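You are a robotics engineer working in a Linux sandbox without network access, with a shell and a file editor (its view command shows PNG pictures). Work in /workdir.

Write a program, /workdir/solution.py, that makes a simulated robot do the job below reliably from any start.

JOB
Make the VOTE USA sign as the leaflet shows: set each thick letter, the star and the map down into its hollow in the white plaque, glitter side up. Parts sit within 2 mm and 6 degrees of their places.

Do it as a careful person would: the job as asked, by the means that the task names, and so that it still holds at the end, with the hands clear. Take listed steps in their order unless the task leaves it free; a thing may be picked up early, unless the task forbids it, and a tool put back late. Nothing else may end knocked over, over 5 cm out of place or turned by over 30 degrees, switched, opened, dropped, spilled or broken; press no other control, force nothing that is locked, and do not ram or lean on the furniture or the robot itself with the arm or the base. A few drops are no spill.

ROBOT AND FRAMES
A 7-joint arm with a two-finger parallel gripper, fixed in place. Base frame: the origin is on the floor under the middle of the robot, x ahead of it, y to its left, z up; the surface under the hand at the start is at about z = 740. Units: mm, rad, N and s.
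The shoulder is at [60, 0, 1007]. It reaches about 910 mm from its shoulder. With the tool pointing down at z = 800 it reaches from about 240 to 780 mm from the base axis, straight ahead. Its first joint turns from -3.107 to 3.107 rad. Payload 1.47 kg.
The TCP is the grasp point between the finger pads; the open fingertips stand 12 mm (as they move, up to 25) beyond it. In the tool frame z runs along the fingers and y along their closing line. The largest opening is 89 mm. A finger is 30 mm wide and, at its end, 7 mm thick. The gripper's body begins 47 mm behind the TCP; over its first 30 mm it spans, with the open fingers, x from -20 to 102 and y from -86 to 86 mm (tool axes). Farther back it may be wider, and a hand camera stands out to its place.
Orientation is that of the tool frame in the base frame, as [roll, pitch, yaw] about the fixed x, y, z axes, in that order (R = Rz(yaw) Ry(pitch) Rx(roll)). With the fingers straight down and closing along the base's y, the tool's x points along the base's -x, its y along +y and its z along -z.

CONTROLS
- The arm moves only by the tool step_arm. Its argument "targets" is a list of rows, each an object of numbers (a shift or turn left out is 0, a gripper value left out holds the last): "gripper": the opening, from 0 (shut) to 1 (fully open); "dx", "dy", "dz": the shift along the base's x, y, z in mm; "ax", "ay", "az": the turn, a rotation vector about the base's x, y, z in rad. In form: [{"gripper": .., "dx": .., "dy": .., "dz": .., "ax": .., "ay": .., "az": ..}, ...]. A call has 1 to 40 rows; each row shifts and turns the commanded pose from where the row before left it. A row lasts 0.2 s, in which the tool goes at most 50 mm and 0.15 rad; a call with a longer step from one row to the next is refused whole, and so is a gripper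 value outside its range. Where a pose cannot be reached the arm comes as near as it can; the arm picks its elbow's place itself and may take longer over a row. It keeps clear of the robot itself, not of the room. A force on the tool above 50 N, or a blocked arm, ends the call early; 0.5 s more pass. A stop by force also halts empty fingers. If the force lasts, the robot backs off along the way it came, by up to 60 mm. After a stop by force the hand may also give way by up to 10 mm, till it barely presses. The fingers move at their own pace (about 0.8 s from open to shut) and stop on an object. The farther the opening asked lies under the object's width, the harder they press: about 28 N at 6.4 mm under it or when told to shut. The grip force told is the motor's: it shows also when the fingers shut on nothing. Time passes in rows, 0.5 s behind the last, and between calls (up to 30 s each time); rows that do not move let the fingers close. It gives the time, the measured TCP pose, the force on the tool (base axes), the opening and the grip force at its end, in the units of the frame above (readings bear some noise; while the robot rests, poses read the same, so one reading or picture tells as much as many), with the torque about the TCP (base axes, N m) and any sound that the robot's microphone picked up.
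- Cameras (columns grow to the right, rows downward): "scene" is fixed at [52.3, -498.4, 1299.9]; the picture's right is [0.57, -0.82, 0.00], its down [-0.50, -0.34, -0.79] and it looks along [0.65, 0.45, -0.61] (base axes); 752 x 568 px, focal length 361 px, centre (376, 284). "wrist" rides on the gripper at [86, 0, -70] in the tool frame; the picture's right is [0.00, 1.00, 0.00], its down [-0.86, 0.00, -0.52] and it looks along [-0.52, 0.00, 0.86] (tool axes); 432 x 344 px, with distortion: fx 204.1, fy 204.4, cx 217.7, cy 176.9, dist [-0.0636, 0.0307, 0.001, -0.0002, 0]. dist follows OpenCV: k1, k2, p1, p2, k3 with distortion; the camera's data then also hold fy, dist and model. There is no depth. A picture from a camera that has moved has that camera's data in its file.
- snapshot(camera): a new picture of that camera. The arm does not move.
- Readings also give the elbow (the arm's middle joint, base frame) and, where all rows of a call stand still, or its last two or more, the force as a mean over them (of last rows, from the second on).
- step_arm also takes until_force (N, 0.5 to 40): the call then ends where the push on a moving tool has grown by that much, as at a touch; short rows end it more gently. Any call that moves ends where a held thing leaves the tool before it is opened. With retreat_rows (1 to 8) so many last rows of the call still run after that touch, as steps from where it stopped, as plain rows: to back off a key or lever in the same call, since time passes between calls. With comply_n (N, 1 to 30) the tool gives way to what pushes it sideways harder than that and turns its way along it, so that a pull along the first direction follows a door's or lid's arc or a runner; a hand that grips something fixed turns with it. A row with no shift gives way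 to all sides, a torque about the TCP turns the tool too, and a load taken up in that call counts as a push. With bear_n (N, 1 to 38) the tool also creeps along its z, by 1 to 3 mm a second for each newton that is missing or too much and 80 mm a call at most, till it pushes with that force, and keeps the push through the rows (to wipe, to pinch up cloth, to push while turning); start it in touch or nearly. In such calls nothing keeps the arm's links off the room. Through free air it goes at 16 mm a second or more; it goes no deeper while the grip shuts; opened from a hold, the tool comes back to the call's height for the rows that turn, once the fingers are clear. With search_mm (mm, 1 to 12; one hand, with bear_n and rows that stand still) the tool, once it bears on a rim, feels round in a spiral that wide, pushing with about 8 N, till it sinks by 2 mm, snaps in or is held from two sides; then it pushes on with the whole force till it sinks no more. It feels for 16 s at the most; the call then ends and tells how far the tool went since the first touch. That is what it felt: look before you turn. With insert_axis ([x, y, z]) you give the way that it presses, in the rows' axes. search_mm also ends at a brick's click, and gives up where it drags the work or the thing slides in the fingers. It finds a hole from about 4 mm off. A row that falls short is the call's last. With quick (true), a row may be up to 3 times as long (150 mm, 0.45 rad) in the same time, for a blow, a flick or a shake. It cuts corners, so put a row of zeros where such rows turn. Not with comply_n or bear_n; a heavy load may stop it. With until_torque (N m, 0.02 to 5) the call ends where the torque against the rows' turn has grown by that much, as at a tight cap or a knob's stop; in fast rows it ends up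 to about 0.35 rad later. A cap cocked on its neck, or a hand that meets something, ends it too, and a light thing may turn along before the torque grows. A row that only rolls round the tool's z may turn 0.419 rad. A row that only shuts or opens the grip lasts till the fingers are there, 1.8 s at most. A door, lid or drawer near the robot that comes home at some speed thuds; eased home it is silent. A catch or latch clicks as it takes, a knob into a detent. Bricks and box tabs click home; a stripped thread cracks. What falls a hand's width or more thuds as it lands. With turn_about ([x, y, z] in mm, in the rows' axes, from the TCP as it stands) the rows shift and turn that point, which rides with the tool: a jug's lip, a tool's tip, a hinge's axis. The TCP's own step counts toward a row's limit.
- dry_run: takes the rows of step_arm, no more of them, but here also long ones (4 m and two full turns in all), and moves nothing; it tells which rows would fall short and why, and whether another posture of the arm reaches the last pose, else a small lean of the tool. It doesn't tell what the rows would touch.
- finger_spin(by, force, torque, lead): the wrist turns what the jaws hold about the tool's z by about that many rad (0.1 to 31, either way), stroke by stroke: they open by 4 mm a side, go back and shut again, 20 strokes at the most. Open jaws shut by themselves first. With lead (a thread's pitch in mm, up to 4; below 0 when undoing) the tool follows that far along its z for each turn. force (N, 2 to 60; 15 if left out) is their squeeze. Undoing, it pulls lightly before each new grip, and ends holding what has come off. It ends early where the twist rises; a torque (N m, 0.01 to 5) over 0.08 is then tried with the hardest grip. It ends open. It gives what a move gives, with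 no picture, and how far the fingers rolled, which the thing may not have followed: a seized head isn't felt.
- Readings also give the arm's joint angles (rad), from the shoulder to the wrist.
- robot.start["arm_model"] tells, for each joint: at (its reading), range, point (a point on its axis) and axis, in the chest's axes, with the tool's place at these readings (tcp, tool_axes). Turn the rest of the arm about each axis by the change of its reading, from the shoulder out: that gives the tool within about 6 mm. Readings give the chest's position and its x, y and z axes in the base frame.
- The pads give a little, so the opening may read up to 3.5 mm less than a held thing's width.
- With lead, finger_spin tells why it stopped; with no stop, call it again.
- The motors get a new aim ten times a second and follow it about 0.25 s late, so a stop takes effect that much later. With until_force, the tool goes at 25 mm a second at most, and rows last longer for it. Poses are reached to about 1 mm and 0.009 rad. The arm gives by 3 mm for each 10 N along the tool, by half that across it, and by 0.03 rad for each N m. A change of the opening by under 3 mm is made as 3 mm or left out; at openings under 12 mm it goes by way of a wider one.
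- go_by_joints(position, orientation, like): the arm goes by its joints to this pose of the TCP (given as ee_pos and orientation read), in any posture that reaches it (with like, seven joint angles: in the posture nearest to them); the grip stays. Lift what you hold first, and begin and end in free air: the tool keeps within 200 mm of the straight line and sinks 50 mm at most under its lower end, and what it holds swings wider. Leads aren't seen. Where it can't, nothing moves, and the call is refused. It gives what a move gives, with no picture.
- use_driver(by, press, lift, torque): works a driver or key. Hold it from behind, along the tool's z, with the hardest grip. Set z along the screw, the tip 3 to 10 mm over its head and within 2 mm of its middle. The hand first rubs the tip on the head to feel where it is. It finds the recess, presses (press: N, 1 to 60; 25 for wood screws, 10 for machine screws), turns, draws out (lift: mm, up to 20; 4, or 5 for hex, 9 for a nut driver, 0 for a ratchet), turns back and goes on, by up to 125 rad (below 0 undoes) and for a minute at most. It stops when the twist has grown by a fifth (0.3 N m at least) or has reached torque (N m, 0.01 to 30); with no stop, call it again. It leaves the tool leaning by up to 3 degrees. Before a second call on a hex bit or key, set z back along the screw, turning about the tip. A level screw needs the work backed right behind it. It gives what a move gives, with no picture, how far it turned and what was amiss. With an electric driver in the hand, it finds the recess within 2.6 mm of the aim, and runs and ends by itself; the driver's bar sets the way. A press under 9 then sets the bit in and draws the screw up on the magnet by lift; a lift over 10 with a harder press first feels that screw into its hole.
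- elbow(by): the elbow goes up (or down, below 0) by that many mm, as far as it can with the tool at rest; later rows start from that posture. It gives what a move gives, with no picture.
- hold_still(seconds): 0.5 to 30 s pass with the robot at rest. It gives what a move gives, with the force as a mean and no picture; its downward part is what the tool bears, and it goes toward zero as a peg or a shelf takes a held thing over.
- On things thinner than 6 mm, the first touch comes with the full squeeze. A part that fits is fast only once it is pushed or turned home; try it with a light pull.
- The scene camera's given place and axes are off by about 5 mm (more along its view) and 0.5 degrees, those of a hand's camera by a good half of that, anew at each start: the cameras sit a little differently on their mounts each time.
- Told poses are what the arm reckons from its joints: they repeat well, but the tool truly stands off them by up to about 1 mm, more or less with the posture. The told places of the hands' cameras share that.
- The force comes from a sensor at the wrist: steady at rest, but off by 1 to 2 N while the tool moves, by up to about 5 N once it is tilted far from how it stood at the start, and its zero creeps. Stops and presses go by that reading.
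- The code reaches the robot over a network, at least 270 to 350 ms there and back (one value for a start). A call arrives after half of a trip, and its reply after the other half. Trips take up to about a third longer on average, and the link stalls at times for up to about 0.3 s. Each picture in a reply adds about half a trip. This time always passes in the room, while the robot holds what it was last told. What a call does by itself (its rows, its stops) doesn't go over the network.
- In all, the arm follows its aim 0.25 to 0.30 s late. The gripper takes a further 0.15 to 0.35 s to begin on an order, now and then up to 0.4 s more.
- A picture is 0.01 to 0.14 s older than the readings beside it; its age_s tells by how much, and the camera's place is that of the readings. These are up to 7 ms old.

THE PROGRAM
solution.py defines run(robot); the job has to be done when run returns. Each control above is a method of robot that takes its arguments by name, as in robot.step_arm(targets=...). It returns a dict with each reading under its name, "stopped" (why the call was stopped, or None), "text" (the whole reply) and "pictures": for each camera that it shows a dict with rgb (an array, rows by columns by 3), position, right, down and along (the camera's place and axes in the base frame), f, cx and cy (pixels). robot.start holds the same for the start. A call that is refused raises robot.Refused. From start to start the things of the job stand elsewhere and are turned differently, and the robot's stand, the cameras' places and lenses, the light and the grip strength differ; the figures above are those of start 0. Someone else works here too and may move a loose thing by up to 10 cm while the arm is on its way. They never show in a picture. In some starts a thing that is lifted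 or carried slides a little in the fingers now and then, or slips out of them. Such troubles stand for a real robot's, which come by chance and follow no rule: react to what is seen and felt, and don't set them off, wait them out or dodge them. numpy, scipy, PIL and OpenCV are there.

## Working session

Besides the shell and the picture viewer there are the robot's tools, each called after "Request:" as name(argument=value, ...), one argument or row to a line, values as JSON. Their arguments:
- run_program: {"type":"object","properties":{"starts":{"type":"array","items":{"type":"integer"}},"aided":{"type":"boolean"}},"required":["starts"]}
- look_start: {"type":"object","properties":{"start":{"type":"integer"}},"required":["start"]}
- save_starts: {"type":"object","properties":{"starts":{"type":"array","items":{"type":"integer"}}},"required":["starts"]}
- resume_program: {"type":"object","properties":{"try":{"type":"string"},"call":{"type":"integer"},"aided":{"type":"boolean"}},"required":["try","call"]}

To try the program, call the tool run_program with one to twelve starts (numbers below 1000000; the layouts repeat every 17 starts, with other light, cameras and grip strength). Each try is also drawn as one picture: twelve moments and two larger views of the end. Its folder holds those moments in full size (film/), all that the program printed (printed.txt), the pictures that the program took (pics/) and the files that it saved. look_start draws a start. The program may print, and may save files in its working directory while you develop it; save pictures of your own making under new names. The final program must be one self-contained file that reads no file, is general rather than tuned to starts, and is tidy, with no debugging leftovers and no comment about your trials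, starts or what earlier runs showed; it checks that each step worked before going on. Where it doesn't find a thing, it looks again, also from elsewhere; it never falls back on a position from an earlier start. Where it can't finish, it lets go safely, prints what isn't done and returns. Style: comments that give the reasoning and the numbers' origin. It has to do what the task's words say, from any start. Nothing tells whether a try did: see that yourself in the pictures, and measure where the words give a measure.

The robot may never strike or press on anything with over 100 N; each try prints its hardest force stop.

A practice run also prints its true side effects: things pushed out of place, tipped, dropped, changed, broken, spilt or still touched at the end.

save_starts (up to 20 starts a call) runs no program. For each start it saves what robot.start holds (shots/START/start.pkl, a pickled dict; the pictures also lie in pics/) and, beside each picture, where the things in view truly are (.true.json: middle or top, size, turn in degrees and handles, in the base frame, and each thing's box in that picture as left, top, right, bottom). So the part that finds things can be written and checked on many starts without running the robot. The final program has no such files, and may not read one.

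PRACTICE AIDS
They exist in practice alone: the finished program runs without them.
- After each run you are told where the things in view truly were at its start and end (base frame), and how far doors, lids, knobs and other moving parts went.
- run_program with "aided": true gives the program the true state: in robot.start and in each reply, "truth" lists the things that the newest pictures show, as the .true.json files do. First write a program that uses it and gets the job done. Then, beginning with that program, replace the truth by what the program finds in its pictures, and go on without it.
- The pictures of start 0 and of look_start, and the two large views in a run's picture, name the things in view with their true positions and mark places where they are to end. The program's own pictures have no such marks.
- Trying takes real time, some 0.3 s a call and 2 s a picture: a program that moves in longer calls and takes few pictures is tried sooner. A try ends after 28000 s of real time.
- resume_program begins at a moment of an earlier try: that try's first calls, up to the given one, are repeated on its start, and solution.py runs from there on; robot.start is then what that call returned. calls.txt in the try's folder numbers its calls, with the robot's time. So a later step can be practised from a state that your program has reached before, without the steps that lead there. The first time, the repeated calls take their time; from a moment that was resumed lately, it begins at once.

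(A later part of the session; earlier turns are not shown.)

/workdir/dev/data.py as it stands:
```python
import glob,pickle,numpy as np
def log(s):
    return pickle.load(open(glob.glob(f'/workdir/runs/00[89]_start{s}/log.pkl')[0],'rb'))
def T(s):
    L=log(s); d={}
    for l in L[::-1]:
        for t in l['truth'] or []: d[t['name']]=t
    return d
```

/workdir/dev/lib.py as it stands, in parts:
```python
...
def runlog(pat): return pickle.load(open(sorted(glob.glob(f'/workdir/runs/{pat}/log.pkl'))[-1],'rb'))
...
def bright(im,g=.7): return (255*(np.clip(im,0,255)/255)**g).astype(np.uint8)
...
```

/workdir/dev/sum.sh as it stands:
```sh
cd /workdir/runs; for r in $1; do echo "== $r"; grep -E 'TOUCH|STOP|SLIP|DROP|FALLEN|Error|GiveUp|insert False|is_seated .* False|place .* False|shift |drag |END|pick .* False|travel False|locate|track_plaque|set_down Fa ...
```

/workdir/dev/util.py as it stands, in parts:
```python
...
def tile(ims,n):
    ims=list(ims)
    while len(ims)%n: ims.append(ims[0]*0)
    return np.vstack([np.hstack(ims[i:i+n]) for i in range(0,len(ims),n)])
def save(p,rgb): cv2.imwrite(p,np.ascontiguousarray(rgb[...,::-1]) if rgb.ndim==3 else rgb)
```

Request:
run_program(
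  starts=[114,115,116,117,118,119,120,121,122,123,124,125],
)

```text
start 114: the program ran to its end; ended at 913 s after 517 calls; force stops 0; side effects: none; picture: runs/024_start114/film.png
truly, at the start (base frame, mm): sign plaque middle [446.0, -69.0, 749.0], turned -90.0 degrees; thick v letter middle [339.0, -343.0, 748.0], turned 59.0 degrees; thick o letter middle [361.0, -261.0, 748.0], turned -165.0 degrees; thick t letter middle [484.0, -393.0, 748.0], turned -119.0 degrees; thick e letter middle [507.0, -290.0, 748.0], turned -60.0 degrees; thick u letter middle [409.0, -344.0, 748.0], turned -88.0 degrees; thick s letter middle [321.0, -434.0, 748.0], turned 74.0 degrees; thick a letter middle [400.0, -437.0, 748.0], turned 139.0 degrees; thick red star middle [502.0, -474.0, 748.0], turned 33.0 degrees; thick glitter map inlay middle [323.0, -12.0, 748.0], turned 57.0 degrees; sign leaflet middle [651.0, -145.0, 873.0], turned -90.0 degrees
truly, at the end (base frame, mm): sign plaque middle [446.0, -69.0, 749.0], turned -90.0 degrees; thick v letter middle [478.0, 29.0, 760.0], turned -90.0 degrees; thick o letter middle [478.0, -22.0, 760.0], turned 15.0 degrees; thick t letter middle [479.0, -71.0, 760.0], turned -90.0 degrees; thick e letter middle [479.0, -113.0, 760.0], turned -90.0 degrees; thick u letter middle [414.0, 27.0, 760.0], turned -90.0 degrees; thick s letter middle [414.0, -16.0, 760.0], turned 90.0 degrees; thick a letter middle [414.0, -65.0, 760.0], turned -89.0 degrees; thick red star middle [474.0, -166.0, 760.0], turned 126.0 degrees; thick glitter map inlay middle [414.0, -145.0, 760.0], turned -90.0 degrees; sign leaflet middle [651.0, -145.0, 873.0], turned -90.0 degrees; thumb nut middle [340.0, 241.0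, 746.0], turned -90.0 degrees; clamp frame middle [455.0, 290.0, 757.0], turned -88.0 degrees; frame rest middle [455.0, 290.0, 746.0], turned -90.0 degrees; thumb nut middle [320.0, 299.0, 746.0], turned -90.0 degrees; thumb nut middle [340.0, 357.0, 746.0], turned -90.0 degrees
All nine parts sit in their hollows.

start 115: the program ran to its end; ended at 742 s after 415 calls; force stops 0; side effects: none; picture: runs/024_start115/film.png
truly, at the start (base frame, mm): sign plaque middle [457.0, 338.0, 749.0], turned -44.0 degrees; thick v letter middle [614.0, 59.0, 748.0], turned -89.0 degrees; thick o letter middle [487.0, 144.0, 748.0], turned 173.0 degrees; thick t letter middle [558.0, 198.0, 748.0], turned 50.0 degrees; thick e letter middle [697.0, 71.0, 748.0], turned -28.0 degrees; thick u letter middle [558.0, 108.0, 748.0], turned -41.0 degrees; thick s letter middle [337.0, 250.0, 748.0], turned -176.0 degrees; thick a letter middle [845.0, 244.0, 748.0], turned 6.0 degrees; thick red star middle [780.0, 123.0, 748.0], turned -17.0 degrees; thick glitter map inlay middle [648.0, 172.0, 748.0], turned 4.0 degrees; sign leaflet middle [631.0, 429.0, 873.0], turned -45.0 degrees
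truly, at the end (base frame, mm): sign plaque middle [457.0, 338.0, 749.0], turned -44.0 degrees; thick v letter middle [409.0, 430.0, 760.0], turned -45.0 degrees; thick o letter middle [445.0, 395.0, 760.0], turned 9.0 degrees; thick t letter middle [480.0, 360.0, 760.0], turned -44.0 degrees; thick e letter middle [511.0, 331.0, 760.0], turned -44.0 degrees; thick u letter middle [366.0, 383.0, 760.0], turned -44.0 degrees; thick s letter middle [397.0, 353.0, 760.0], turned -45.0 degrees; thick a letter middle [432.0, 319.0, 760.0], turned -44.0 degrees; thick red star middle [545.0, 292.0, 760.0], turned 172.0 degrees; thick glitter map inlay middle [489.0, 263.0, 760.0], turned -44.0 degrees; sign leaflet middle [631.0, 429.0, 873.0], turned -45.0 degrees; thumb nut middle [141.0, 482.0, 746.0], turned -45.0 degrees; clamp frame middle [188.0, 597.0, 757.0], turned -43.0 degrees; frame rest middle [188.0, 597.0, 746.0], turned -45.0 degrees; thumb nut middle [86.0, 508.0, 746.0], turned -45.0 degrees; thumb nut middle [59.0, 564.0, 746.0], turned -45.0 degrees
All nine parts sit in their hollows.

start 116: the program ran to its end; ended at 723 s after 426 calls; force stops 0; side effects: none; picture: runs/024_start116/film.png
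truly, at the start (base frame, mm): sign plaque middle [421.0, -9.0, 749.0], turned -93.0 degrees; thick v letter middle [337.0, -350.0, 748.0], turned -55.0 degrees; thick o letter middle [361.0, -227.0, 748.0], turned -86.0 degrees; thick t letter middle [446.0, -281.0, 748.0], turned 133.0 degrees; thick e letter middle [577.0, -365.0, 748.0], turned 154.0 degrees; thick u letter middle [453.0, -185.0, 748.0], turned 122.0 degrees; thick s letter middle [322.0, -426.0, 748.0], turned -28.0 degrees; thick a letter middle [294.0, -192.0, 748.0], turned -107.0 degrees; thick red star middle [489.0, -383.0, 748.0], turned -45.0 degrees; thick glitter map inlay middle [290.0, -88.0, 748.0], turned 11.0 degrees; sign leaflet middle [644.0, -103.0, 873.0], turned -92.0 degrees; thumb nut middle [340.0, 291.0, 746.0], turned -90.0 degrees; clamp frame middle [455.0, 340.0, 757.0], turned -88.0 degrees; frame rest middle [455.0, 340.0, 746.0], turned -90.0 degrees
truly, at the end (base frame, mm): sign plaque middle [421.0, -9.0, 749.0], turned -93.0 degrees; thick v letter middle [459.0, 87.0, 760.0], turned -94.0 degrees; thick o letter middle [456.0, 36.0, 760.0], turned -150.0 degrees; thick t letter middle [454.0, -13.0, 760.0], turned -93.0 degrees; thick e letter middle [451.0, -54.0, 760.0], turned -93.0 degrees; thick u letter middle [395.0, 88.0, 760.0], turned -93.0 degrees; thick s letter middle [392.0, 46.0, 760.0], turned -93.0 degrees; thick a letter middle [390.0, -3.0, 760.0], turned -93.0 degrees; thick red star middle [444.0, -107.0, 760.0], turned 122.0 degrees; thick glitter map inlay middle [386.0, -83.0, 760.0], turned -93.0 degrees; sign leaflet middle [644.0, -103.0, 873.0], turned -92.0 degrees; thumb nut middle [340.0, 291.0, 746.0], turned -90.0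 degrees; clamp frame middle [455.0, 340.0, 757.0], turned -88.0 degrees; frame rest middle [455.0, 340.0, 746.0], turned -90.0 degrees; thumb nut middle [320.0, 349.0, 746.0], turned -90.0 degrees; thumb nut middle [340.0, 407.0, 746.0], turned -90.0 degrees
All nine parts sit in their hollows.

start 117: the program ran to its end; ended at 704 s after 405 calls; force stops 0; side effects: none; picture: runs/024_start117/film.png
truly, at the start (base frame, mm): sign plaque middle [497.0, 342.0, 749.0], turned -43.0 degrees; thick v letter middle [804.0, 70.0, 748.0], turned 99.0 degrees; thick o letter middle [650.0, 40.0, 748.0], turned -9.0 degrees; thick t letter middle [696.0, 211.0, 748.0], turned -59.0 degrees; thick e letter middle [469.0, 159.0, 748.0], turned 29.0 degrees; thick u letter middle [709.0, 0.0, 748.0], turned -130.0 degrees; thick s letter middle [606.0, 171.0, 748.0], turned -35.0 degrees; thick a letter middle [552.0, 102.0, 748.0], turned -145.0 degrees; thick red star middle [727.0, 106.0, 748.0], turned -85.0 degrees; thick glitter map inlay middle [866.0, 129.0, 748.0], turned 44.0 degrees; thumb nut middle [212.0, 481.0, 746.0], turned -45.0 degrees; thumb nut middle [156.0, 508.0, 746.0], turned -45.0 degrees; thumb nut middle [130.0, 564.0, 746.0], turned -45.0 degrees; clamp frame middle [258.0, 597.0, 757.0], turned -43.0 degrees; frame rest middle [258.0, 597.0, 746.0], turned -45.0 degrees
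truly, at the end (base frame, mm): sign plaque middle [497.0, 342.0, 749.0], turned -43.0 degrees; thick v letter middle [447.0, 433.0, 760.0], turned -43.0 degrees; thick o letter middle [485.0, 398.0, 760.0], turned 158.0 degrees; thick t letter middle [521.0, 365.0, 760.0], turned -43.0 degrees; thick e letter middle [552.0, 336.0, 760.0], turned -43.0 degrees; thick u letter middle [405.0, 384.0, 760.0], turned -43.0 degrees; thick s letter middle [437.0, 355.0, 760.0], turned -44.0 degrees; thick a letter middle [473.0, 322.0, 760.0], turned -42.0 degrees; thick red star middle [589.0, 302.0, 760.0], turned -42.0 degrees; thick glitter map inlay middle [531.0, 267.0, 760.0], turned -42.0 degrees; sign leaflet middle [725.0, 404.0, 873.0], turned -44.0 degrees; thumb nut middle [212.0, 481.0, 746.0], turned -45.0 degrees; clamp frame middle [258.0, 597.0, 757.0], turned -43.0 degrees; frame rest middle [258.0, 597.0, 746.0], turned -45.0 degrees; thumb nut middle [156.0, 508.0, 746.0], turned -45.0 degrees; thumb nut middle [130.0, 564.0, 746.0], turned -45.0 degrees
All nine parts sit in their hollows.

start 118: the program ran to its end; ended at 1029 s after 572 calls; force stops 0; side effects: none; picture: runs/024_start118/film.png
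truly, at the start (base frame, mm): sign plaque middle [349.0, 386.0, 749.0], turned -64.0 degrees; thick v letter middle [546.0, 72.0, 748.0], turned 118.0 degrees; thick o letter middle [687.0, 182.0, 748.0], turned 112.0 degrees; thick t letter middle [425.0, 167.0, 748.0], turned -95.0 degrees; thick e letter middle [750.0, 281.0, 748.0], turned -57.0 degrees; thick u letter middle [466.0, 114.0, 748.0], turned 178.0 degrees; thick s letter middle [575.0, 217.0, 748.0], turned 26.0 degrees; thick a letter middle [634.0, 137.0, 748.0], turned 144.0 degrees; thick red star middle [517.0, 7.0, 748.0], turned 124.0 degrees; thick glitter map inlay middle [481.0, 238.0, 748.0], turned 56.0 degrees
truly, at the end (base frame, mm): sign plaque middle [349.0, 386.0, 749.0], turned -64.0 degrees; thick v letter middle [335.0, 489.0, 760.0], turned -64.0 degrees; thick o letter middle [357.0, 442.0, 760.0], turned -102.0 degrees; thick t letter middle [379.0, 399.0, 760.0], turned -64.0 degrees; thick e letter middle [398.0, 361.0, 760.0], turned -64.0 degrees; thick u letter middle [278.0, 458.0, 760.0], turned -63.0 degrees; thick s letter middle [297.0, 420.0, 760.0], turned 116.0 degrees; thick a letter middle [318.0, 376.0, 760.0], turned -63.0 degrees; thick red star middle [420.0, 315.0, 760.0], turned -64.0 degrees; thick glitter map inlay middle [354.0, 304.0, 760.0], turned -63.0 degrees; sign leaflet middle [568.0, 480.0, 873.0], turned -45.0 degrees; thumb nut middle [70.0, 552.0, 746.0], turned -45.0 degrees; clamp frame middle [117.0, 668.0, 757.0], turned -43.0 degrees; frame rest middle [117.0, 668.0, 746.0], turned -45.0 degrees; thumb nut middle [-12.0, 634.0, 746.0], turned -45.0 degrees
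All nine parts sit in their hollows.

start 119: the program ran to its end; ended at 1387 s after 729 calls; force stops 0; side effects: none; picture: runs/024_start119/film.png
truly, at the start (base frame, mm): sign plaque middle [398.0, 309.0, 749.0], turned -52.0 degrees; thick v letter middle [659.0, -3.0, 748.0], turned -31.0 degrees; thick o letter middle [530.0, 152.0, 748.0], turned 130.0 degrees; thick t letter middle [591.0, 190.0, 748.0], turned 27.0 degrees; thick e letter middle [551.0, -65.0, 748.0], turned -162.0 degrees; thick u letter middle [783.0, 148.0, 748.0], turned -157.0 degrees; thick s letter middle [668.0, 120.0, 748.0], turned -48.0 degrees; thick a letter middle [376.0, 149.0, 748.0], turned 105.0 degrees; thick red star middle [443.0, 60.0, 748.0], turned 103.0 degrees; thick glitter map inlay middle [566.0, 54.0, 748.0], turned -50.0 degrees; thumb nut middle [105.0, 446.0, 746.0], turned -45.0 degrees; clamp frame middle [152.0, 562.0, 757.0], turned -43.0 degrees; thumb nut middle [50.0, 473.0, 746.0], turned -45.0 degrees; frame rest middle [152.0, 562.0, 746.0], turned -45.0 degrees; thumb nut middle [23.0, 528.0, 746.0], turned -45.0 degrees; thumb nut middle [-32.0, 555.0, 746.0], turned -45.0 degrees
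truly, at the end (base frame, mm): sign plaque middle [398.0, 309.0, 749.0], turned -52.0 degrees; thick v letter middle [674.0, 89.0, 752.0], turned 22.0 degrees; thick o letter middle [395.0, 367.0, 760.0], turned -31.0 degrees; thick t letter middle [425.0, 328.0, 760.0], turned -52.0 degrees; thick e letter middle [451.0, 294.0, 760.0], turned -51.0 degrees; thick u letter middle [314.0, 366.0, 760.0], turned -52.0 degrees; thick s letter middle [341.0, 332.0, 760.0], turned -52.0 degrees; thick a letter middle [370.0, 293.0, 760.0], turned -52.0 degrees; thick red star middle [482.0, 252.0, 760.0], turned -124.0 degrees; thick glitter map inlay middle [419.0, 230.0, 760.0], turned -52.0 degrees; sign leaflet middle [602.0, 382.0, 873.0], turned -45.0 degrees; thumb nut middle [105.0, 446.0, 746.0], turned -45.0 degrees; clamp frame middle [152.0, 562.0, 757.0], turned -43.0 degrees; frame rest middle [152.0, 562.0, 746.0], turned -45.0 degrees; thumb nut middle [50.0, 473.0, 746.0], turned -45.0 degrees
Not in the plaque: V

start 120: the program ran to its end; ended at 834 s after 499 calls; force stops 0; side effects: none; picture: runs/024_start120/film.png
truly, at the start (base frame, mm): sign plaque middle [480.0, 309.0, 749.0], turned -47.0 degrees; thick v letter middle [547.0, 81.0, 748.0], turned 54.0 degrees; thick o letter middle [657.0, -28.0, 748.0], turned -129.0 degrees; thick t letter middle [872.0, 191.0, 748.0], turned 52.0 degrees; thick e letter middle [411.0, 125.0, 748.0], turned 26.0 degrees; thick u letter middle [646.0, -104.0, 748.0], turned 44.0 degrees; thick s letter middle [731.0, 15.0, 748.0], turned -61.0 degrees; thick a letter middle [482.0, 138.0, 748.0], turned 146.0 degrees; thick red star middle [796.0, 140.0, 748.0],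 turned 85.0 degrees; thick glitter map inlay middle [650.0, 150.0, 748.0], turned -25.0 degrees; sign leaflet middle [672.0, 382.0, 873.0], turned -45.0 degrees
truly, at the end (base frame, mm): sign plaque middle [480.0, 309.0, 749.0], turned -47.0 degrees; thick v letter middle [436.0, 403.0, 760.0], turned -47.0 degrees; thick o letter middle [471.0, 366.0, 760.0], turned -56.0 degrees; thick t letter middle [505.0, 330.0, 760.0], turned -47.0 degrees; thick e letter middle [534.0, 299.0, 760.0], turned -47.0 degrees; thick u letter middle [391.0, 358.0, 760.0], turned -46.0 degrees; thick s letter middle [421.0, 326.0, 760.0], turned -47.0 degrees; thick a letter middle [455.0, 291.0, 760.0], turned -47.0 degrees; thick red star middle [567.0, 259.0, 760.0], turned 169.0 degrees; thick glitter map inlay middle [509.0, 232.0, 760.0], turned -47.0 degrees; sign leaflet middle [672.0, 382.0, 873.0], turned -45.0 degrees; thumb nut middle [176.0, 446.0, 746.0], turned -45.0 degrees; clamp frame middle [223.0, 562.0, 757.0], turned -43.0 degrees; frame rest middle [223.0, 562.0, 746.0], turned -45.0 degrees; thumb nut middle [121.0, 473.0, 746.0], turned -45.0 degrees; thumb nut middle [94.0, 528.0, 746.0], turned -45.0 degrees
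All nine parts sit in their hollows.

start 121: the program ran to its end; ended at 1537 s after 908 calls; force stops 0; side effects: none; picture: runs/024_start121/film.png
truly, at the start (base frame, mm): sign plaque middle [338.0, 474.0, 749.0], turned 117.0 degrees; thick v letter middle [818.0, 245.0, 748.0], turned -177.0 degrees; thick o letter middle [582.0, 44.0, 748.0], turned -161.0 degrees; thick t letter middle [747.0, 132.0, 748.0], turned -59.0 degrees; thick e letter middle [678.0, 100.0, 748.0], turned -44.0 degrees; thick u letter middle [466.0, 143.0, 748.0], turned 19.0 degrees; thick s letter middle [534.0, 288.0, 748.0], turned -17.0 degrees; thick a letter middle [396.0, 269.0, 748.0], turned 25.0 degrees; thick red star middle [660.0, 195.0, 748.0], turned 165.0 degrees; thick glitter map inlay middle [586.0, 146.0, 748.0], turned -46.0 degrees
truly, at the end (base frame, mm): sign plaque middle [344.0, 474.0, 749.0], turned 119.0 degrees; thick v letter middle [363.0, 372.0, 760.0], turned 119.0 degrees; thick o letter middle [339.0, 417.0, 760.0], turned 47.0 degrees; thick t letter middle [315.0, 460.0, 760.0], turned 119.0 degrees; thick e letter middle [295.0, 497.0, 760.0], turned 119.0 degrees; thick u letter middle [418.0, 405.0, 760.0], turned 118.0 degrees; thick s letter middle [397.0, 443.0, 760.0], turned 119.0 degrees; thick a letter middle [374.0, 486.0, 760.0], turned 118.0 degrees; thick red star middle [275.0, 542.0, 760.0], turned -98.0 degrees; thick glitter map inlay middle [336.0, 556.0, 760.0], turned 119.0 degrees; sign leaflet middle [629.0, 499.0, 873.0], turned -45.0 degrees; thumb nut middle [141.0, 552.0, 746.0], turned -45.0 degrees; clamp frame middle [188.0, 668.0, 757.0], turned -43.0 degrees; frame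 rest middle [188.0, 668.0, 746.0], turned -45.0 degrees; thumb nut middle [86.0, 579.0, 746.0], turned -45.0 degrees
All nine parts sit in their hollows.

start 122: the program ran to its end; ended at 952 s after 554 calls; force stops 0; side effects: none; picture: runs/024_start122/film.png
truly, at the start (base frame, mm): sign plaque middle [327.0, 485.0, 749.0], turned -49.0 degrees; thick v letter middle [679.0, 193.0, 748.0], turned -15.0 degrees; thick o letter middle [506.0, 266.0, 748.0], turned -40.0 degrees; thick t letter middle [260.0, 381.0, 748.0], turned -168.0 degrees; thick e letter middle [552.0, 123.0, 748.0], turned 128.0 degrees; thick u letter middle [549.0, 326.0, 748.0], turned 12.0 degrees; thick s letter middle [459.0, 350.0, 748.0], turned 9.0 degrees; thick a letter middle [416.0, 256.0, 748.0], turned 3.0 degrees; thick glitter map inlay middle [572.0, 214.0, 748.0], turned -53.0 degrees; door middle [192.0, -405.0, 999.0], turned to 0.0 degrees (shut 0.0, open 100.0)
truly, at the end (base frame, mm): sign plaque middle [327.0, 485.0, 749.0], turned -49.0 degrees; thick v letter middle [287.0, 580.0, 760.0], turned -50.0 degrees; thick o letter middle [320.0, 541.0, 760.0], turned -59.0 degrees; thick t letter middle [352.0, 504.0, 760.0], turned -49.0 degrees; thick e letter middle [380.0, 473.0, 760.0], turned -50.0 degrees; thick u letter middle [240.0, 537.0, 760.0], turned -49.0 degrees; thick s letter middle [268.0, 504.0, 760.0], turned 130.0 degrees; thick a letter middle [301.0, 467.0, 760.0], turned -49.0 degrees; thick red star middle [411.0, 434.0, 760.0], turned 23.0 degrees; thick glitter map inlay middle [352.0, 406.0, 760.0], turned -49.0 degrees; sign leaflet middle [604.0, 518.0, 873.0], turned -47.0 degrees; clamp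 frame middle [117.0, 739.0, 757.0], turned -43.0 degrees
truly, parts that move: door turns from 0 (shut) to 100 (open) degrees: 0 at the start, 0 to 0 on the way, 0 at the end
All nine parts sit in their hollows.

start 123: the program ran to its end; ended at 778 s after 423 calls; force stops 0; side effects: none; picture: runs/024_start123/film.png
truly, at the start (base frame, mm): sign plaque middle [294.0, 409.0, 749.0], turned -45.0 degrees; thick v letter middle [652.0, 171.0, 748.0], turned -132.0 degrees; thick o letter middle [364.0, 129.0, 748.0], turned -69.0 degrees; thick t letter middle [404.0, 227.0, 748.0], turned 68.0 degrees; thick e letter middle [503.0, 67.0, 748.0], turned -146.0 degrees; thick u letter middle [537.0, 233.0, 748.0], turned -34.0 degrees; thick s letter middle [169.0, 339.0, 748.0], turned -62.0 degrees; thick a letter middle [282.0, 230.0, 748.0], turned -19.0 degrees; thick red star middle [727.0, 290.0, 748.0], turned 73.0 degrees; thick glitter map inlay middle [497.0, 162.0, 748.0], turned -40.0 degrees; sign leaflet middle [432.0, 531.0, 873.0], turned -46.0 degrees
truly, at the end (base frame, mm): sign plaque middle [294.0, 409.0, 749.0], turned -45.0 degrees; thick v letter middle [247.0, 501.0, 760.0], turned -45.0 degrees; thick o letter middle [283.0, 464.0, 760.0], turned 157.0 degrees; thick t letter middle [318.0, 431.0, 760.0], turned -45.0 degrees; thick e letter middle [348.0, 401.0, 760.0], turned -44.0 degrees; thick u letter middle [203.0, 454.0, 760.0], turned -45.0 degrees; thick s letter middle [234.0, 424.0, 760.0], turned -45.0 degrees; thick a letter middle [268.0, 389.0, 760.0], turned -45.0 degrees; thick red star middle [384.0, 365.0, 760.0], turned -45.0 degrees; thick glitter map inlay middle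 [325.0, 333.0, 760.0], turned -45.0 degrees; sign leaflet middle [432.0, 531.0, 873.0], turned -46.0 degrees; thumb nut middle [-1.0, 552.0, 746.0], turned -45.0 degrees; clamp frame middle [46.0, 668.0, 757.0], turned -43.0 degrees; frame rest middle [46.0, 668.0, 746.0], turned -45.0 degrees; thumb nut middle [-56.0, 579.0, 746.0], turned -45.0 degrees; thumb nut middle [-83.0, 634.0, 746.0], turned -45.0 degrees
All nine parts sit in their hollows.

start 124: the program ran to its end; ended at 638 s after 368 calls; force stops 0; side effects: none; picture: runs/024_start124/film.png
truly, at the start (base frame, mm): sign plaque middle [178.0, 378.0, 749.0], turned -53.0 degrees; thick v letter middle [553.0, 123.0, 748.0], turned -68.0 degrees; thick o letter middle [470.0, 169.0, 748.0], turned -128.0 degrees; thick t letter middle [659.0, 260.0, 748.0], turned -70.0 degrees; thick e letter middle [680.0, 343.0, 748.0], turned -150.0 degrees; thick u letter middle [386.0, 326.0, 748.0], turned 37.0 degrees; thick s letter middle [641.0, 176.0, 748.0], turned -139.0 degrees; thick a letter middle [431.0, 284.0, 748.0], turned -132.0 degrees; thick red star middle [443.0, 81.0, 748.0], turned -117.0 degrees; thick glitter map inlay middle [386.0, 199.0, 748.0], turned -40.0 degrees; sign leaflet middle [447.0, 509.0, 873.0], turned -44.0 degrees; thumb nut middle [-1.0, 552.0, 746.0], turned -45.0 degrees
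truly, at the end (base frame, mm): sign plaque middle [178.0, 378.0, 749.0], turned -53.0 degrees; thick v letter middle [145.0, 476.0, 760.0], turned -53.0 degrees; thick o letter middle [176.0, 435.0, 760.0], turned -151.0 degrees; thick t letter middle [205.0, 395.0, 760.0], turned -53.0 degrees; thick e letter middle [231.0, 362.0, 760.0], turned -53.0 degrees; thick u letter middle [95.0, 434.0, 760.0], turned -53.0 degrees; thick s letter middle [121.0, 400.0, 760.0], turned 127.0 degrees; thick a letter middle [150.0, 362.0, 760.0], turned -52.0 degrees; thick red star middle [261.0, 322.0, 760.0], turned -53.0 degrees; thick glitter map inlay middle [199.0, 298.0, 760.0], turned -52.0 degrees; thumb nut middle [-1.0, 552.0, 746.0], turned -45.0 degrees; thumb nut middle [-56.0, 579.0, 746.0], turned -45.0 degrees; clamp frame middle [46.0, 668.0, 757.0], turned -43.0 degrees; frame rest middle [46.0, 668.0, 746.0], turned -45.0 degrees; sign leaflet middle [447.0, 509.0, 873.0], turned -44.0 degrees; thumb nut middle [-83.0, 634.0, 746.0], turned -45.0 degrees
All nine parts sit in their hollows.

start 125: the program ran to its end; ended at 935 s after 533 calls; force stops 0; side effects: none; picture: runs/024_start125/film.png
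truly, at the start (base frame, mm): sign plaque middle [413.0, 354.0, 749.0], turned 37.0 degrees; thick v letter middle [534.0, 233.0, 748.0], turned -107.0 degrees; thick o letter middle [728.0, 18.0, 748.0], turned -73.0 degrees; thick t letter middle [615.0, 166.0, 748.0], turned -148.0 degrees; thick e letter middle [589.0, 87.0, 748.0], turned 10.0 degrees; thick u letter middle [596.0, 272.0, 748.0], turned 161.0 degrees; thick s letter middle [839.0, 165.0, 748.0], turned 125.0 degrees; thick a letter middle [464.0, 153.0, 748.0], turned 164.0 degrees; thick red star middle [769.0, 143.0, 748.0], turned -50.0 degrees; thick glitter map inlay middle [686.0, 127.0, 748.0], turned -56.0 degrees; sign leaflet middle [708.0, 418.0, 873.0], turned -45.0 degrees; thumb nut middle [212.0, 481.0, 746.0], turned -45.0 degrees
truly, at the end (base frame, mm): sign plaque middle [413.0, 354.0, 749.0], turned 37.0 degrees; thick v letter middle [315.0, 321.0, 760.0], turned 37.0 degrees; thick o letter middle [357.0, 352.0, 760.0], turned -155.0 degrees; thick t letter middle [396.0, 381.0, 760.0], turned 37.0 degrees; thick e letter middle [429.0, 406.0, 760.0], turned 37.0 degrees; thick u letter middle [356.0, 271.0, 760.0], turned 37.0 degrees; thick s letter middle [391.0, 297.0, 760.0], turned -143.0 degrees; thick a letter middle [429.0, 326.0, 760.0], turned 38.0 degrees; thick red star middle [473.0, 437.0, 760.0], turned -35.0 degrees; thick glitter map inlay middle [494.0, 374.0, 760.0], turned 37.0 degrees; thumb nut middle [212.0, 481.0, 746.0], turned -45.0 degrees; thumb nut middle [156.0, 508.0, 746.0], turned -45.0 degrees; clamp frame middle [258.0, 597.0, 757.0], turned -43.0 degrees; frame rest middle [258.0, 597.0, 746.0], turned -45.0 degrees; thumb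 nut middle [130.0, 564.0, 746.0], turned -45.0 degrees; sign leaflet middle [708.0, 418.0, 873.0], turned -45.0 degrees
All nine parts sit in their hollows.
```

```bash
cd /workdir; sh dev/sum.sh '024_*' 14 | cut -c1-260; grep -v '#' runs/024_start119/notes.txt | sed -n 8,34p | cut -c1-170
```

```text
== 024_start114
V:0 O:0 T:0 
     342 SLIP E go/travel/insert [ 477.8  -114.    810.4    -1.57    0.  ] 25.9 stopped in row 10: the held thing left the tool; the commanded pose is no
   [is_seated E False] 
     379 FALLEN E [] (479 -122 765 y270 l0 s0.83)
   [retrieve E True] [rescue E True] E:0 U:0 S:0 A:6 1 
     669 SLIP star go/travel/insert [ 491.1 -308.1  810.1    1.4   -0. ] 23.4 stopped in row 9: the held thing left the tool; the commanded pose is now t
   [rescue star True] star:0 map:0 
     912 END VOTEUSAstarmap 758.23 cpu 41.01
== 024_start115
V:6 0 O:0 T:0 E:-0 U:-0 S:0 [shift A True] A:0 star:0 map:5 0 
     741 END VOTEUSAstarmap 758.23 cpu 33.19
== 024_start116
V:6 6 6 6 6 6 5 6 1 O:-0 T:0 E:0 U:0 S:0 A:0 star:6 6 0 map:0 
     722 END VOTEUSAstarmap 758.33 cpu 29.74
== 024_start117
[shift V True] V:1 O:0 T:0 E:0 U:0 S:0 A:0 star:0 [shift map True] map:0 
     703 END VOTEUSAstarmap 757.83 cpu 31.52
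== 024_start118
[pick V False] V:-0 O:0 T:9 [insert False ] 
     380 SLIP T go/travel/insert [378.8  371.3  810.4   -0.92   0.  ] 2.4 stopped in row 5: the held thing left the tool; the commanded pose is now the m
     404 FALLEN T [] (380 313 765 y330 l0 s0.77)
   [retrieve T True] [rescue T True] T:0 [shift E True] E:-0 U:6 6 -0 S:0 A:3 star:0 map:0 
    1028 END VOTEUSAstarmap 757.83 cpu 46.46
== 024_start119
[pick V False] 
     201 SLIP V lift_to/lift/pick [655.9   68.6  810.5   -1.89   0.  ] 0.0 stopped in row 4: the held thing left the tool; the commanded pose is now the 
     231 FALLEN V []
     364 FALLEN V []
     400 FALLEN V []
     431 FALLEN V []
   [rescue V False] [locate V None] 
     541 SLIP O go/travel/insert [497.4  205.2  832.2    0.94  -0.  ] 31.7 stopped in row 4: the held thing left the tool; the commanded pose is now the 
   [rescue O True] O:0 T:0 E:-0 
     735 SLIP U lift_to/lift/pick [779.3  147.   832.5    0.41   0.2 ] 0.0 stopped in row 5: the held thing left the tool; the commanded pose is now the 
   [rescue U True] 
     770 SLIP U go/travel/insert [711.1  142.6  831.3    0.81   0.2 ] 9.1 stopped in row 4: the held thing left the tool; the commanded pose is now the m
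   [rescue U True] U:7 2 
     878 SLIP S go/travel/insert [559.1  189.8  831.7   -0.96   0.  ] 0.0 stopped in row 7: the held thing left the tool; the commanded pose is now the m
== 024_start120
[pick V False] V:0 O:-0 [shift T False] [drag T True] [shift T True] T:0 E:0 U:6 2 S:8 [insert False ] S:0 A:0 star:0 map:0 
     833 END VOTEUSAstarmap 758.13 cpu 34.98
== 024_start121
[shift V True] V:1 O:0 
     360 SLIP T go/travel/insert [571.9  263.2  809.5    0.83   0.  ] 28.9 stopped in row 7: the held thing left the tool; the commanded pose is now the 
   [rescue T True] T:5 5 5 5 5 5 5 5 5 5 5 5 5 5 4 [insert False ] T:5 6 -0 
     723 STOP lower_to/insert/attempt [0.19 0.06 0.4  0.   0.  ] [0.1, -0.5, 0.6] 40.0 stopped in row 8: the force on the tool changed by as much as was 
   E:8 [insert False ] E:0 U:0 
     883 SLIP S go/travel/insert [507.3  319.   810.     1.96   0.  ] 29.9 stopped in row 8: the held thing left the tool; the commanded pose is now the 
   [rescue S True] S:0 
     992 STOP lower_to/insert/attempt [ 0.13 -0.37  2.61  0.   -0.  ] [0.3, -0.2, 0.7] 40.0 stopped in row 8: the force on the tool changed by as much as
   A:5 5 5 6 5 5 5 6 5 5 5 5 5 5 5 [insert False ] A:6 0 
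    1286 SLIP star go/travel/insert [531.6  310.4  810.3   -0.74   0.  ] 31.7 stopped in row 7: the held thing left the tool; the commanded pose is now t
   [rescue star True] star:-0 map:1 
    1536 END VOTEUSAstarmap 757.93 cpu 39.23
== 024_start122
[pick V False] [shift V True] V:0 O:0 T:9 [insert False ] T:0 E:0 U:0 S:-0 A:0 [shift star False] [drag star True] star:-0 map:0 
     952 END VOTEUSAstarmap 758.03 cpu 38.77
== 024_start123
[shift V True] V:0 O:5 6 -0 T:-0 E:0 U:0 S:0 A:0 star:-0 map:0 
     777 END VOTEUSAstarmap 757.93 cpu 33.56
== 024_start124
V:0 O:-0 T:0 E:-0 U:0 S:0 A:-0 star:0 map:0 
     637 END VOTEUSAstarmap 758.13 cpu 27.42
== 024_start125
V:0 O:0 
     267 SLIP T go/travel/insert [567.5  212.5  810.6   -0.36   0.  ] 0.0 stopped in row 6: the held thing left the tool; the commanded pose is now the m
   [rescue T True] T:10 [insert False ] T:0 E:0 U:0 
     520 SLIP S go/travel/set_down [515.8  245.8  810.9    1.65   0.5 ] 0.0 stopped in row 9: the held thing left the tool; the commanded pose is now the
   [rescue S True] S:-0 A:0 star:-0 [track_plaque False ] [insert False ] [track_plaque False ] [insert False ] map:-0 
     934 END VOTEUSAstarmap 758.13 cpu 37.52
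  136    setting_grip V (array([659.06,  -2.33, 771.32,   2.61,   0.  ]), np.float64(39.900000000000006), np.float64(0.0))
  147    fit pick V [  1.18   0.63 179.75] -1.57 0.87
  154    fit pick V [  -0.3     0.33 -179.56] -1.57 0.43
  161    pick V False
  170    recognise (0, 'V0.36 T0.43 U0.29 map0.21')
  175    recognise (1, 'V0.99 O0.60 T0.70 E0.52 U0.52 S1.00 A0.48 star0.34 map0.81')
  182    recognise (0, 'V0.97 O0.47 T0.53 E0.42 U0.43 S0.98 A0.45 star0.33 map0.30')
  182    setting_grip V None
  182    shifting_grip V (array([654.98,  68.58, 767.58,  -1.89,   0.  ]), np.float64(37.16383727066852))
  192    fit pick V [ 0.05 -6.67 72.26] -2.24 0.94
  197    fit pick V [-0.1  -6.7  72.43] -2.24 0.91
  201 SLIP V lift_to/lift/pick [655.9   68.6  810.5   -1.89   0.  ] 0.0 stopped in row 4: the held thing left the tool; the commanded pose is now the measured one
  216    recognise (2, 'V0.31 O0.55 T0.33 E0.50 U0.49 S0.98 A0.20 star0.25 map0.68')
  220    recognise (1, 'V0.33 O0.49 T0.34 E0.49 U0.54 S1.00 A0.26 star0.37 map0.29')
  226    recognise (2, 'V0.32 O0.55 T0.47 E0.50 U0.46 S1.00 A0.30 star0.35 map0.81')
  231    recognise (1, 'V0.25 O0.59 T0.38 E0.52 U0.55 S1.00 A0.37 star0.25 map0.73')
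  231 FALLEN V []
  256    recognise (1, 'V0.45 O0.45 T0.58 E0.96 U0.53 S0.58 A0.42 star0.41 map0.92')
  261    recognise (3, 'V0.35 O0.38 T0.62 E0.55 U0.98 S1.00 A0.30 star0.36 map0.74')
  270    recognise (3, 'V0.40 O0.35 T0.65 E0.59 U0.98 S0.99 A0.41 star0.37 map0.29')
  275    recognise (4, 'V0.28 O0.98 T0.97 E0.50 U0.38 S1.00 A0.29 star0.39 map0.88')
  279    recognise (2, 'V0.62 O0.99 T0.59 E0.39 U0.35 S0.56 A0.96 star0.88 map0.83')
  285    recognise (0, 'V0.57 O0.27 T0.59 E0.41 U0.37 S0.34 A0.98 star0.28 map0.24')
  290    recognise (2, 'V0.15 T0.49 E0.33 U0.32 star0.23 map0.25')
  294    recognise (0, 'T0.40 U0.31 map0.27')
  300    recognise (0, 'V0.29 T0.39')
  309    recognise (1, 'T0.35 E0.27 star0.77 map0.23')
```

```bash
cd /workdir; cat dev/t28.py; grep -E '#' runs/024_start119/notes.txt | sed -n 22,36p | cut -c1-110; tail -32 runs/024_start125/notes.txt | cut -c1-150; cat dev/src/30_plaque.py
```

```text
from lib import *
L=runlog(sys.argv[1]); ids=list(map(int,sys.argv[2:]))
save('a.png',tile([cv2.resize(bright(L[i]['pic']['rgb']),None,fx=1.3,fy=1.3) for i in ids],3))
  136 #21 look_down/locate/attempt [595.   -20.1  810.3    0.27   0.25]
  147 #22 pick/attempt/place [660.3   -2.7  810.5    2.62   0.  ]
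  154 #23 pick/attempt/place [659.    -1.9  772.2    2.61   0.  ]
  170 #24 look_down/locate/attempt [596.   -19.   810.9    0.26   0.25]
  175 #25 look_down/locate/attempt [602.4   30.8  870.9   -0.53   0.25]
  182 #26 look_down/locate/attempt [592.   103.5  810.2   -0.52   0.25]
  192 #27 pick/shift/make_room [655.3   68.4  809.2   -1.89   0.  ]
  197 #28 pick/shift/make_room [655.6   68.2  767.8   -1.89   0.  ]
  212 #29 look_down/review_plaque/rescue [399.   375.5  981.8   -1.57   0.25]
  216 #30 look_down/rescue/place [702.2  134.   861.7   -1.57   0.25]
  220 #31 look_down/rescue/place [673.9  177.6  861.3   -1.83   0.25]
  226 #32 look_down/rescue/place [629.   132.4  861.4   -1.83   0.25]
  231 #33 look_down/rescue/place [673.2   87.   861.9   -1.83   0.25]
  256 #34 look_down/search/rescue [606.6   30.7  931.6   -1.83   0.25]
  261 #35 look_down/search/rescue [705.   129.6  931.8   -1.84   0.25]
  806    fit pick map [ 0.11  1.82 24.33] -2.17 0.61
  810    pick map True
  813 #92 sight/insert/attempt [491.4  372.5  810.6    0.22   0.  ]
  813    hold [0.43 0.01 0.  ] -0.23
  817 #93 sight/insert/attempt [491.7  372.1  794.6    0.22   0.  ]
  817    hold [ 0.5  -0.02  0.  ] -0.11
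  822 TOUCH map 0.66 0.25 -0.24 -0.00 1 hold 0.73 -1.16 32.87 0.4193 
  826    insert True
  836    feel 9.8
  836    is_seated map True
  840 #94 look_down/review_plaque/check_again [348.1  335.3  959.7    0.26   0.25]
  852    feel 9.9
  852    is_seated V True
  862    feel 9.9
  862    is_seated O True
  871    feel 9.8
  871    is_seated T True
  881    feel 9.9
  881    is_seated E True
  890    feel 10.0
  890    is_seated U True
  900    feel 10.0
  900    is_seated S True
  909    feel 10.0
  909    is_seated A True
  919    feel 9.9
  919    is_seated star True
  928    feel 9.8
  928    is_seated map True
  928    check_again None
  934 #95 look_down/withdraw/run [348.4  335.9  959.5    0.26   0.25]
  934 END VOTEUSAstarmap 758.13 cpu 37.52

# ---------------------------------------------------------------- the plaque

WHITE_STEP = 0.1  # the least step that counts as an edge of something white


def spot_plaque(view, centre, half, top):
    """The plaque's rough pose within half of centre, and how well it matches."""
    grid = Grid(centre, half + PLAQUE.radius, 2.5, top)
    rises, _ = grid.rises(view, view.whiteness(), 3 * WHITE_STEP)
    return grid.peak(*grid.match(rises, PLAQUE, np.radians(np.arange(0, 360, 3))))


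def plaque_edge(empty):
    """The rim and the hollows of these parts."""
    return Shape(PLAQUE_RIM, [part.hollow for part in empty]).edge(2.5)


def fit_plaque(views, pose, top, empty=PARTS, reaches=(6, 3, 2, 2)):
    """The plaque's exact pose and height, and the counts of fit_outline."""
    shots = [(view, view.light(), *plaque_edge(empty)) for view in views]
    x, counts = fit_outline(shots, draw_level, np.r_[pose, top], [50, 50, 1, 1], reaches, WHITE_STEP)
    return x[:3], x[3], counts.sum(0)


def calibrate(views, pose, top, mount, reaches):
    """Fit the plaque and the wrist camera's mount together.

    Views at different yaws tell the camera's offset from the tool's axis, tilted ones its height.
    Gives the plaque's pose and height, the mount, and each view's share of matching edge.
    """
    shots = [(view, view.light(), *plaque_edge(PARTS)) for view in views]
    freedom = [100, 100, 1, 0.01] + [2] * 3 + [0.3] * 3
    x, counts = fit_outline(shots, draw_level, np.r_[pose, top, mount], freedom, reaches, WHITE_STEP)
    return x[:3], x[3], x[4:], counts[:, 1] / np.maximum(counts[:, 0], 1)
```

```bash
cd /workdir; grep -B7 -A1 'track_plaque False' runs/024_start125/notes.txt | cut -c1-130; cd dev; cat > t36.py <<'EOF'
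from lib import *
ims=[]
for a in sys.argv[1:]:
    r,ids=a.split(':'); L=runlog(r)
    ims+=[bright(L[int(i)]['pic']['rgb']) for i in ids.split(',')]
save('a.png',tile(ims,3))
EOF
python3 t36.py 024_start119:27,28,32 024_start125:83,87,92
```

```text
  712 #79 pick/attempt/place [683.2  126.3  771.2   -1.39   0.  ]
  712    fit pick map [ 0.04  2.86 23.45] -1.94 0.62
  716    pick map True
  723 #80 sight/insert/attempt [492.1  372.9  810.1    0.23   0.  ]
  723    hold [-0.69 -0.05 -0.  ] -0.74
  728 #81 sight/insert/attempt [493.8  372.2  792.1    0.24   0.  ]
  728    hold [-0.66 -0.03 -0.  ] -0.67
  728    track_plaque False
  730    insert False
--
  760 #85 pick/attempt/place [510.   238.6  771.5    0.63   0.  ]
  760    fit pick map [ 0.31  2.08 23.95] -2.07 0.6
  765    pick map True
  769 #86 sight/insert/attempt [492.   373.2  810.4    0.23   0.  ]
  769    hold [ 0.71 -0.19  0.  ] -0.37
  773 #87 sight/insert/attempt [492.5  372.   792.3    0.23   0.  ]
  773    hold [ 0.8  -0.09  0.  ] -0.12
  773    track_plaque False
  776    insert False
```

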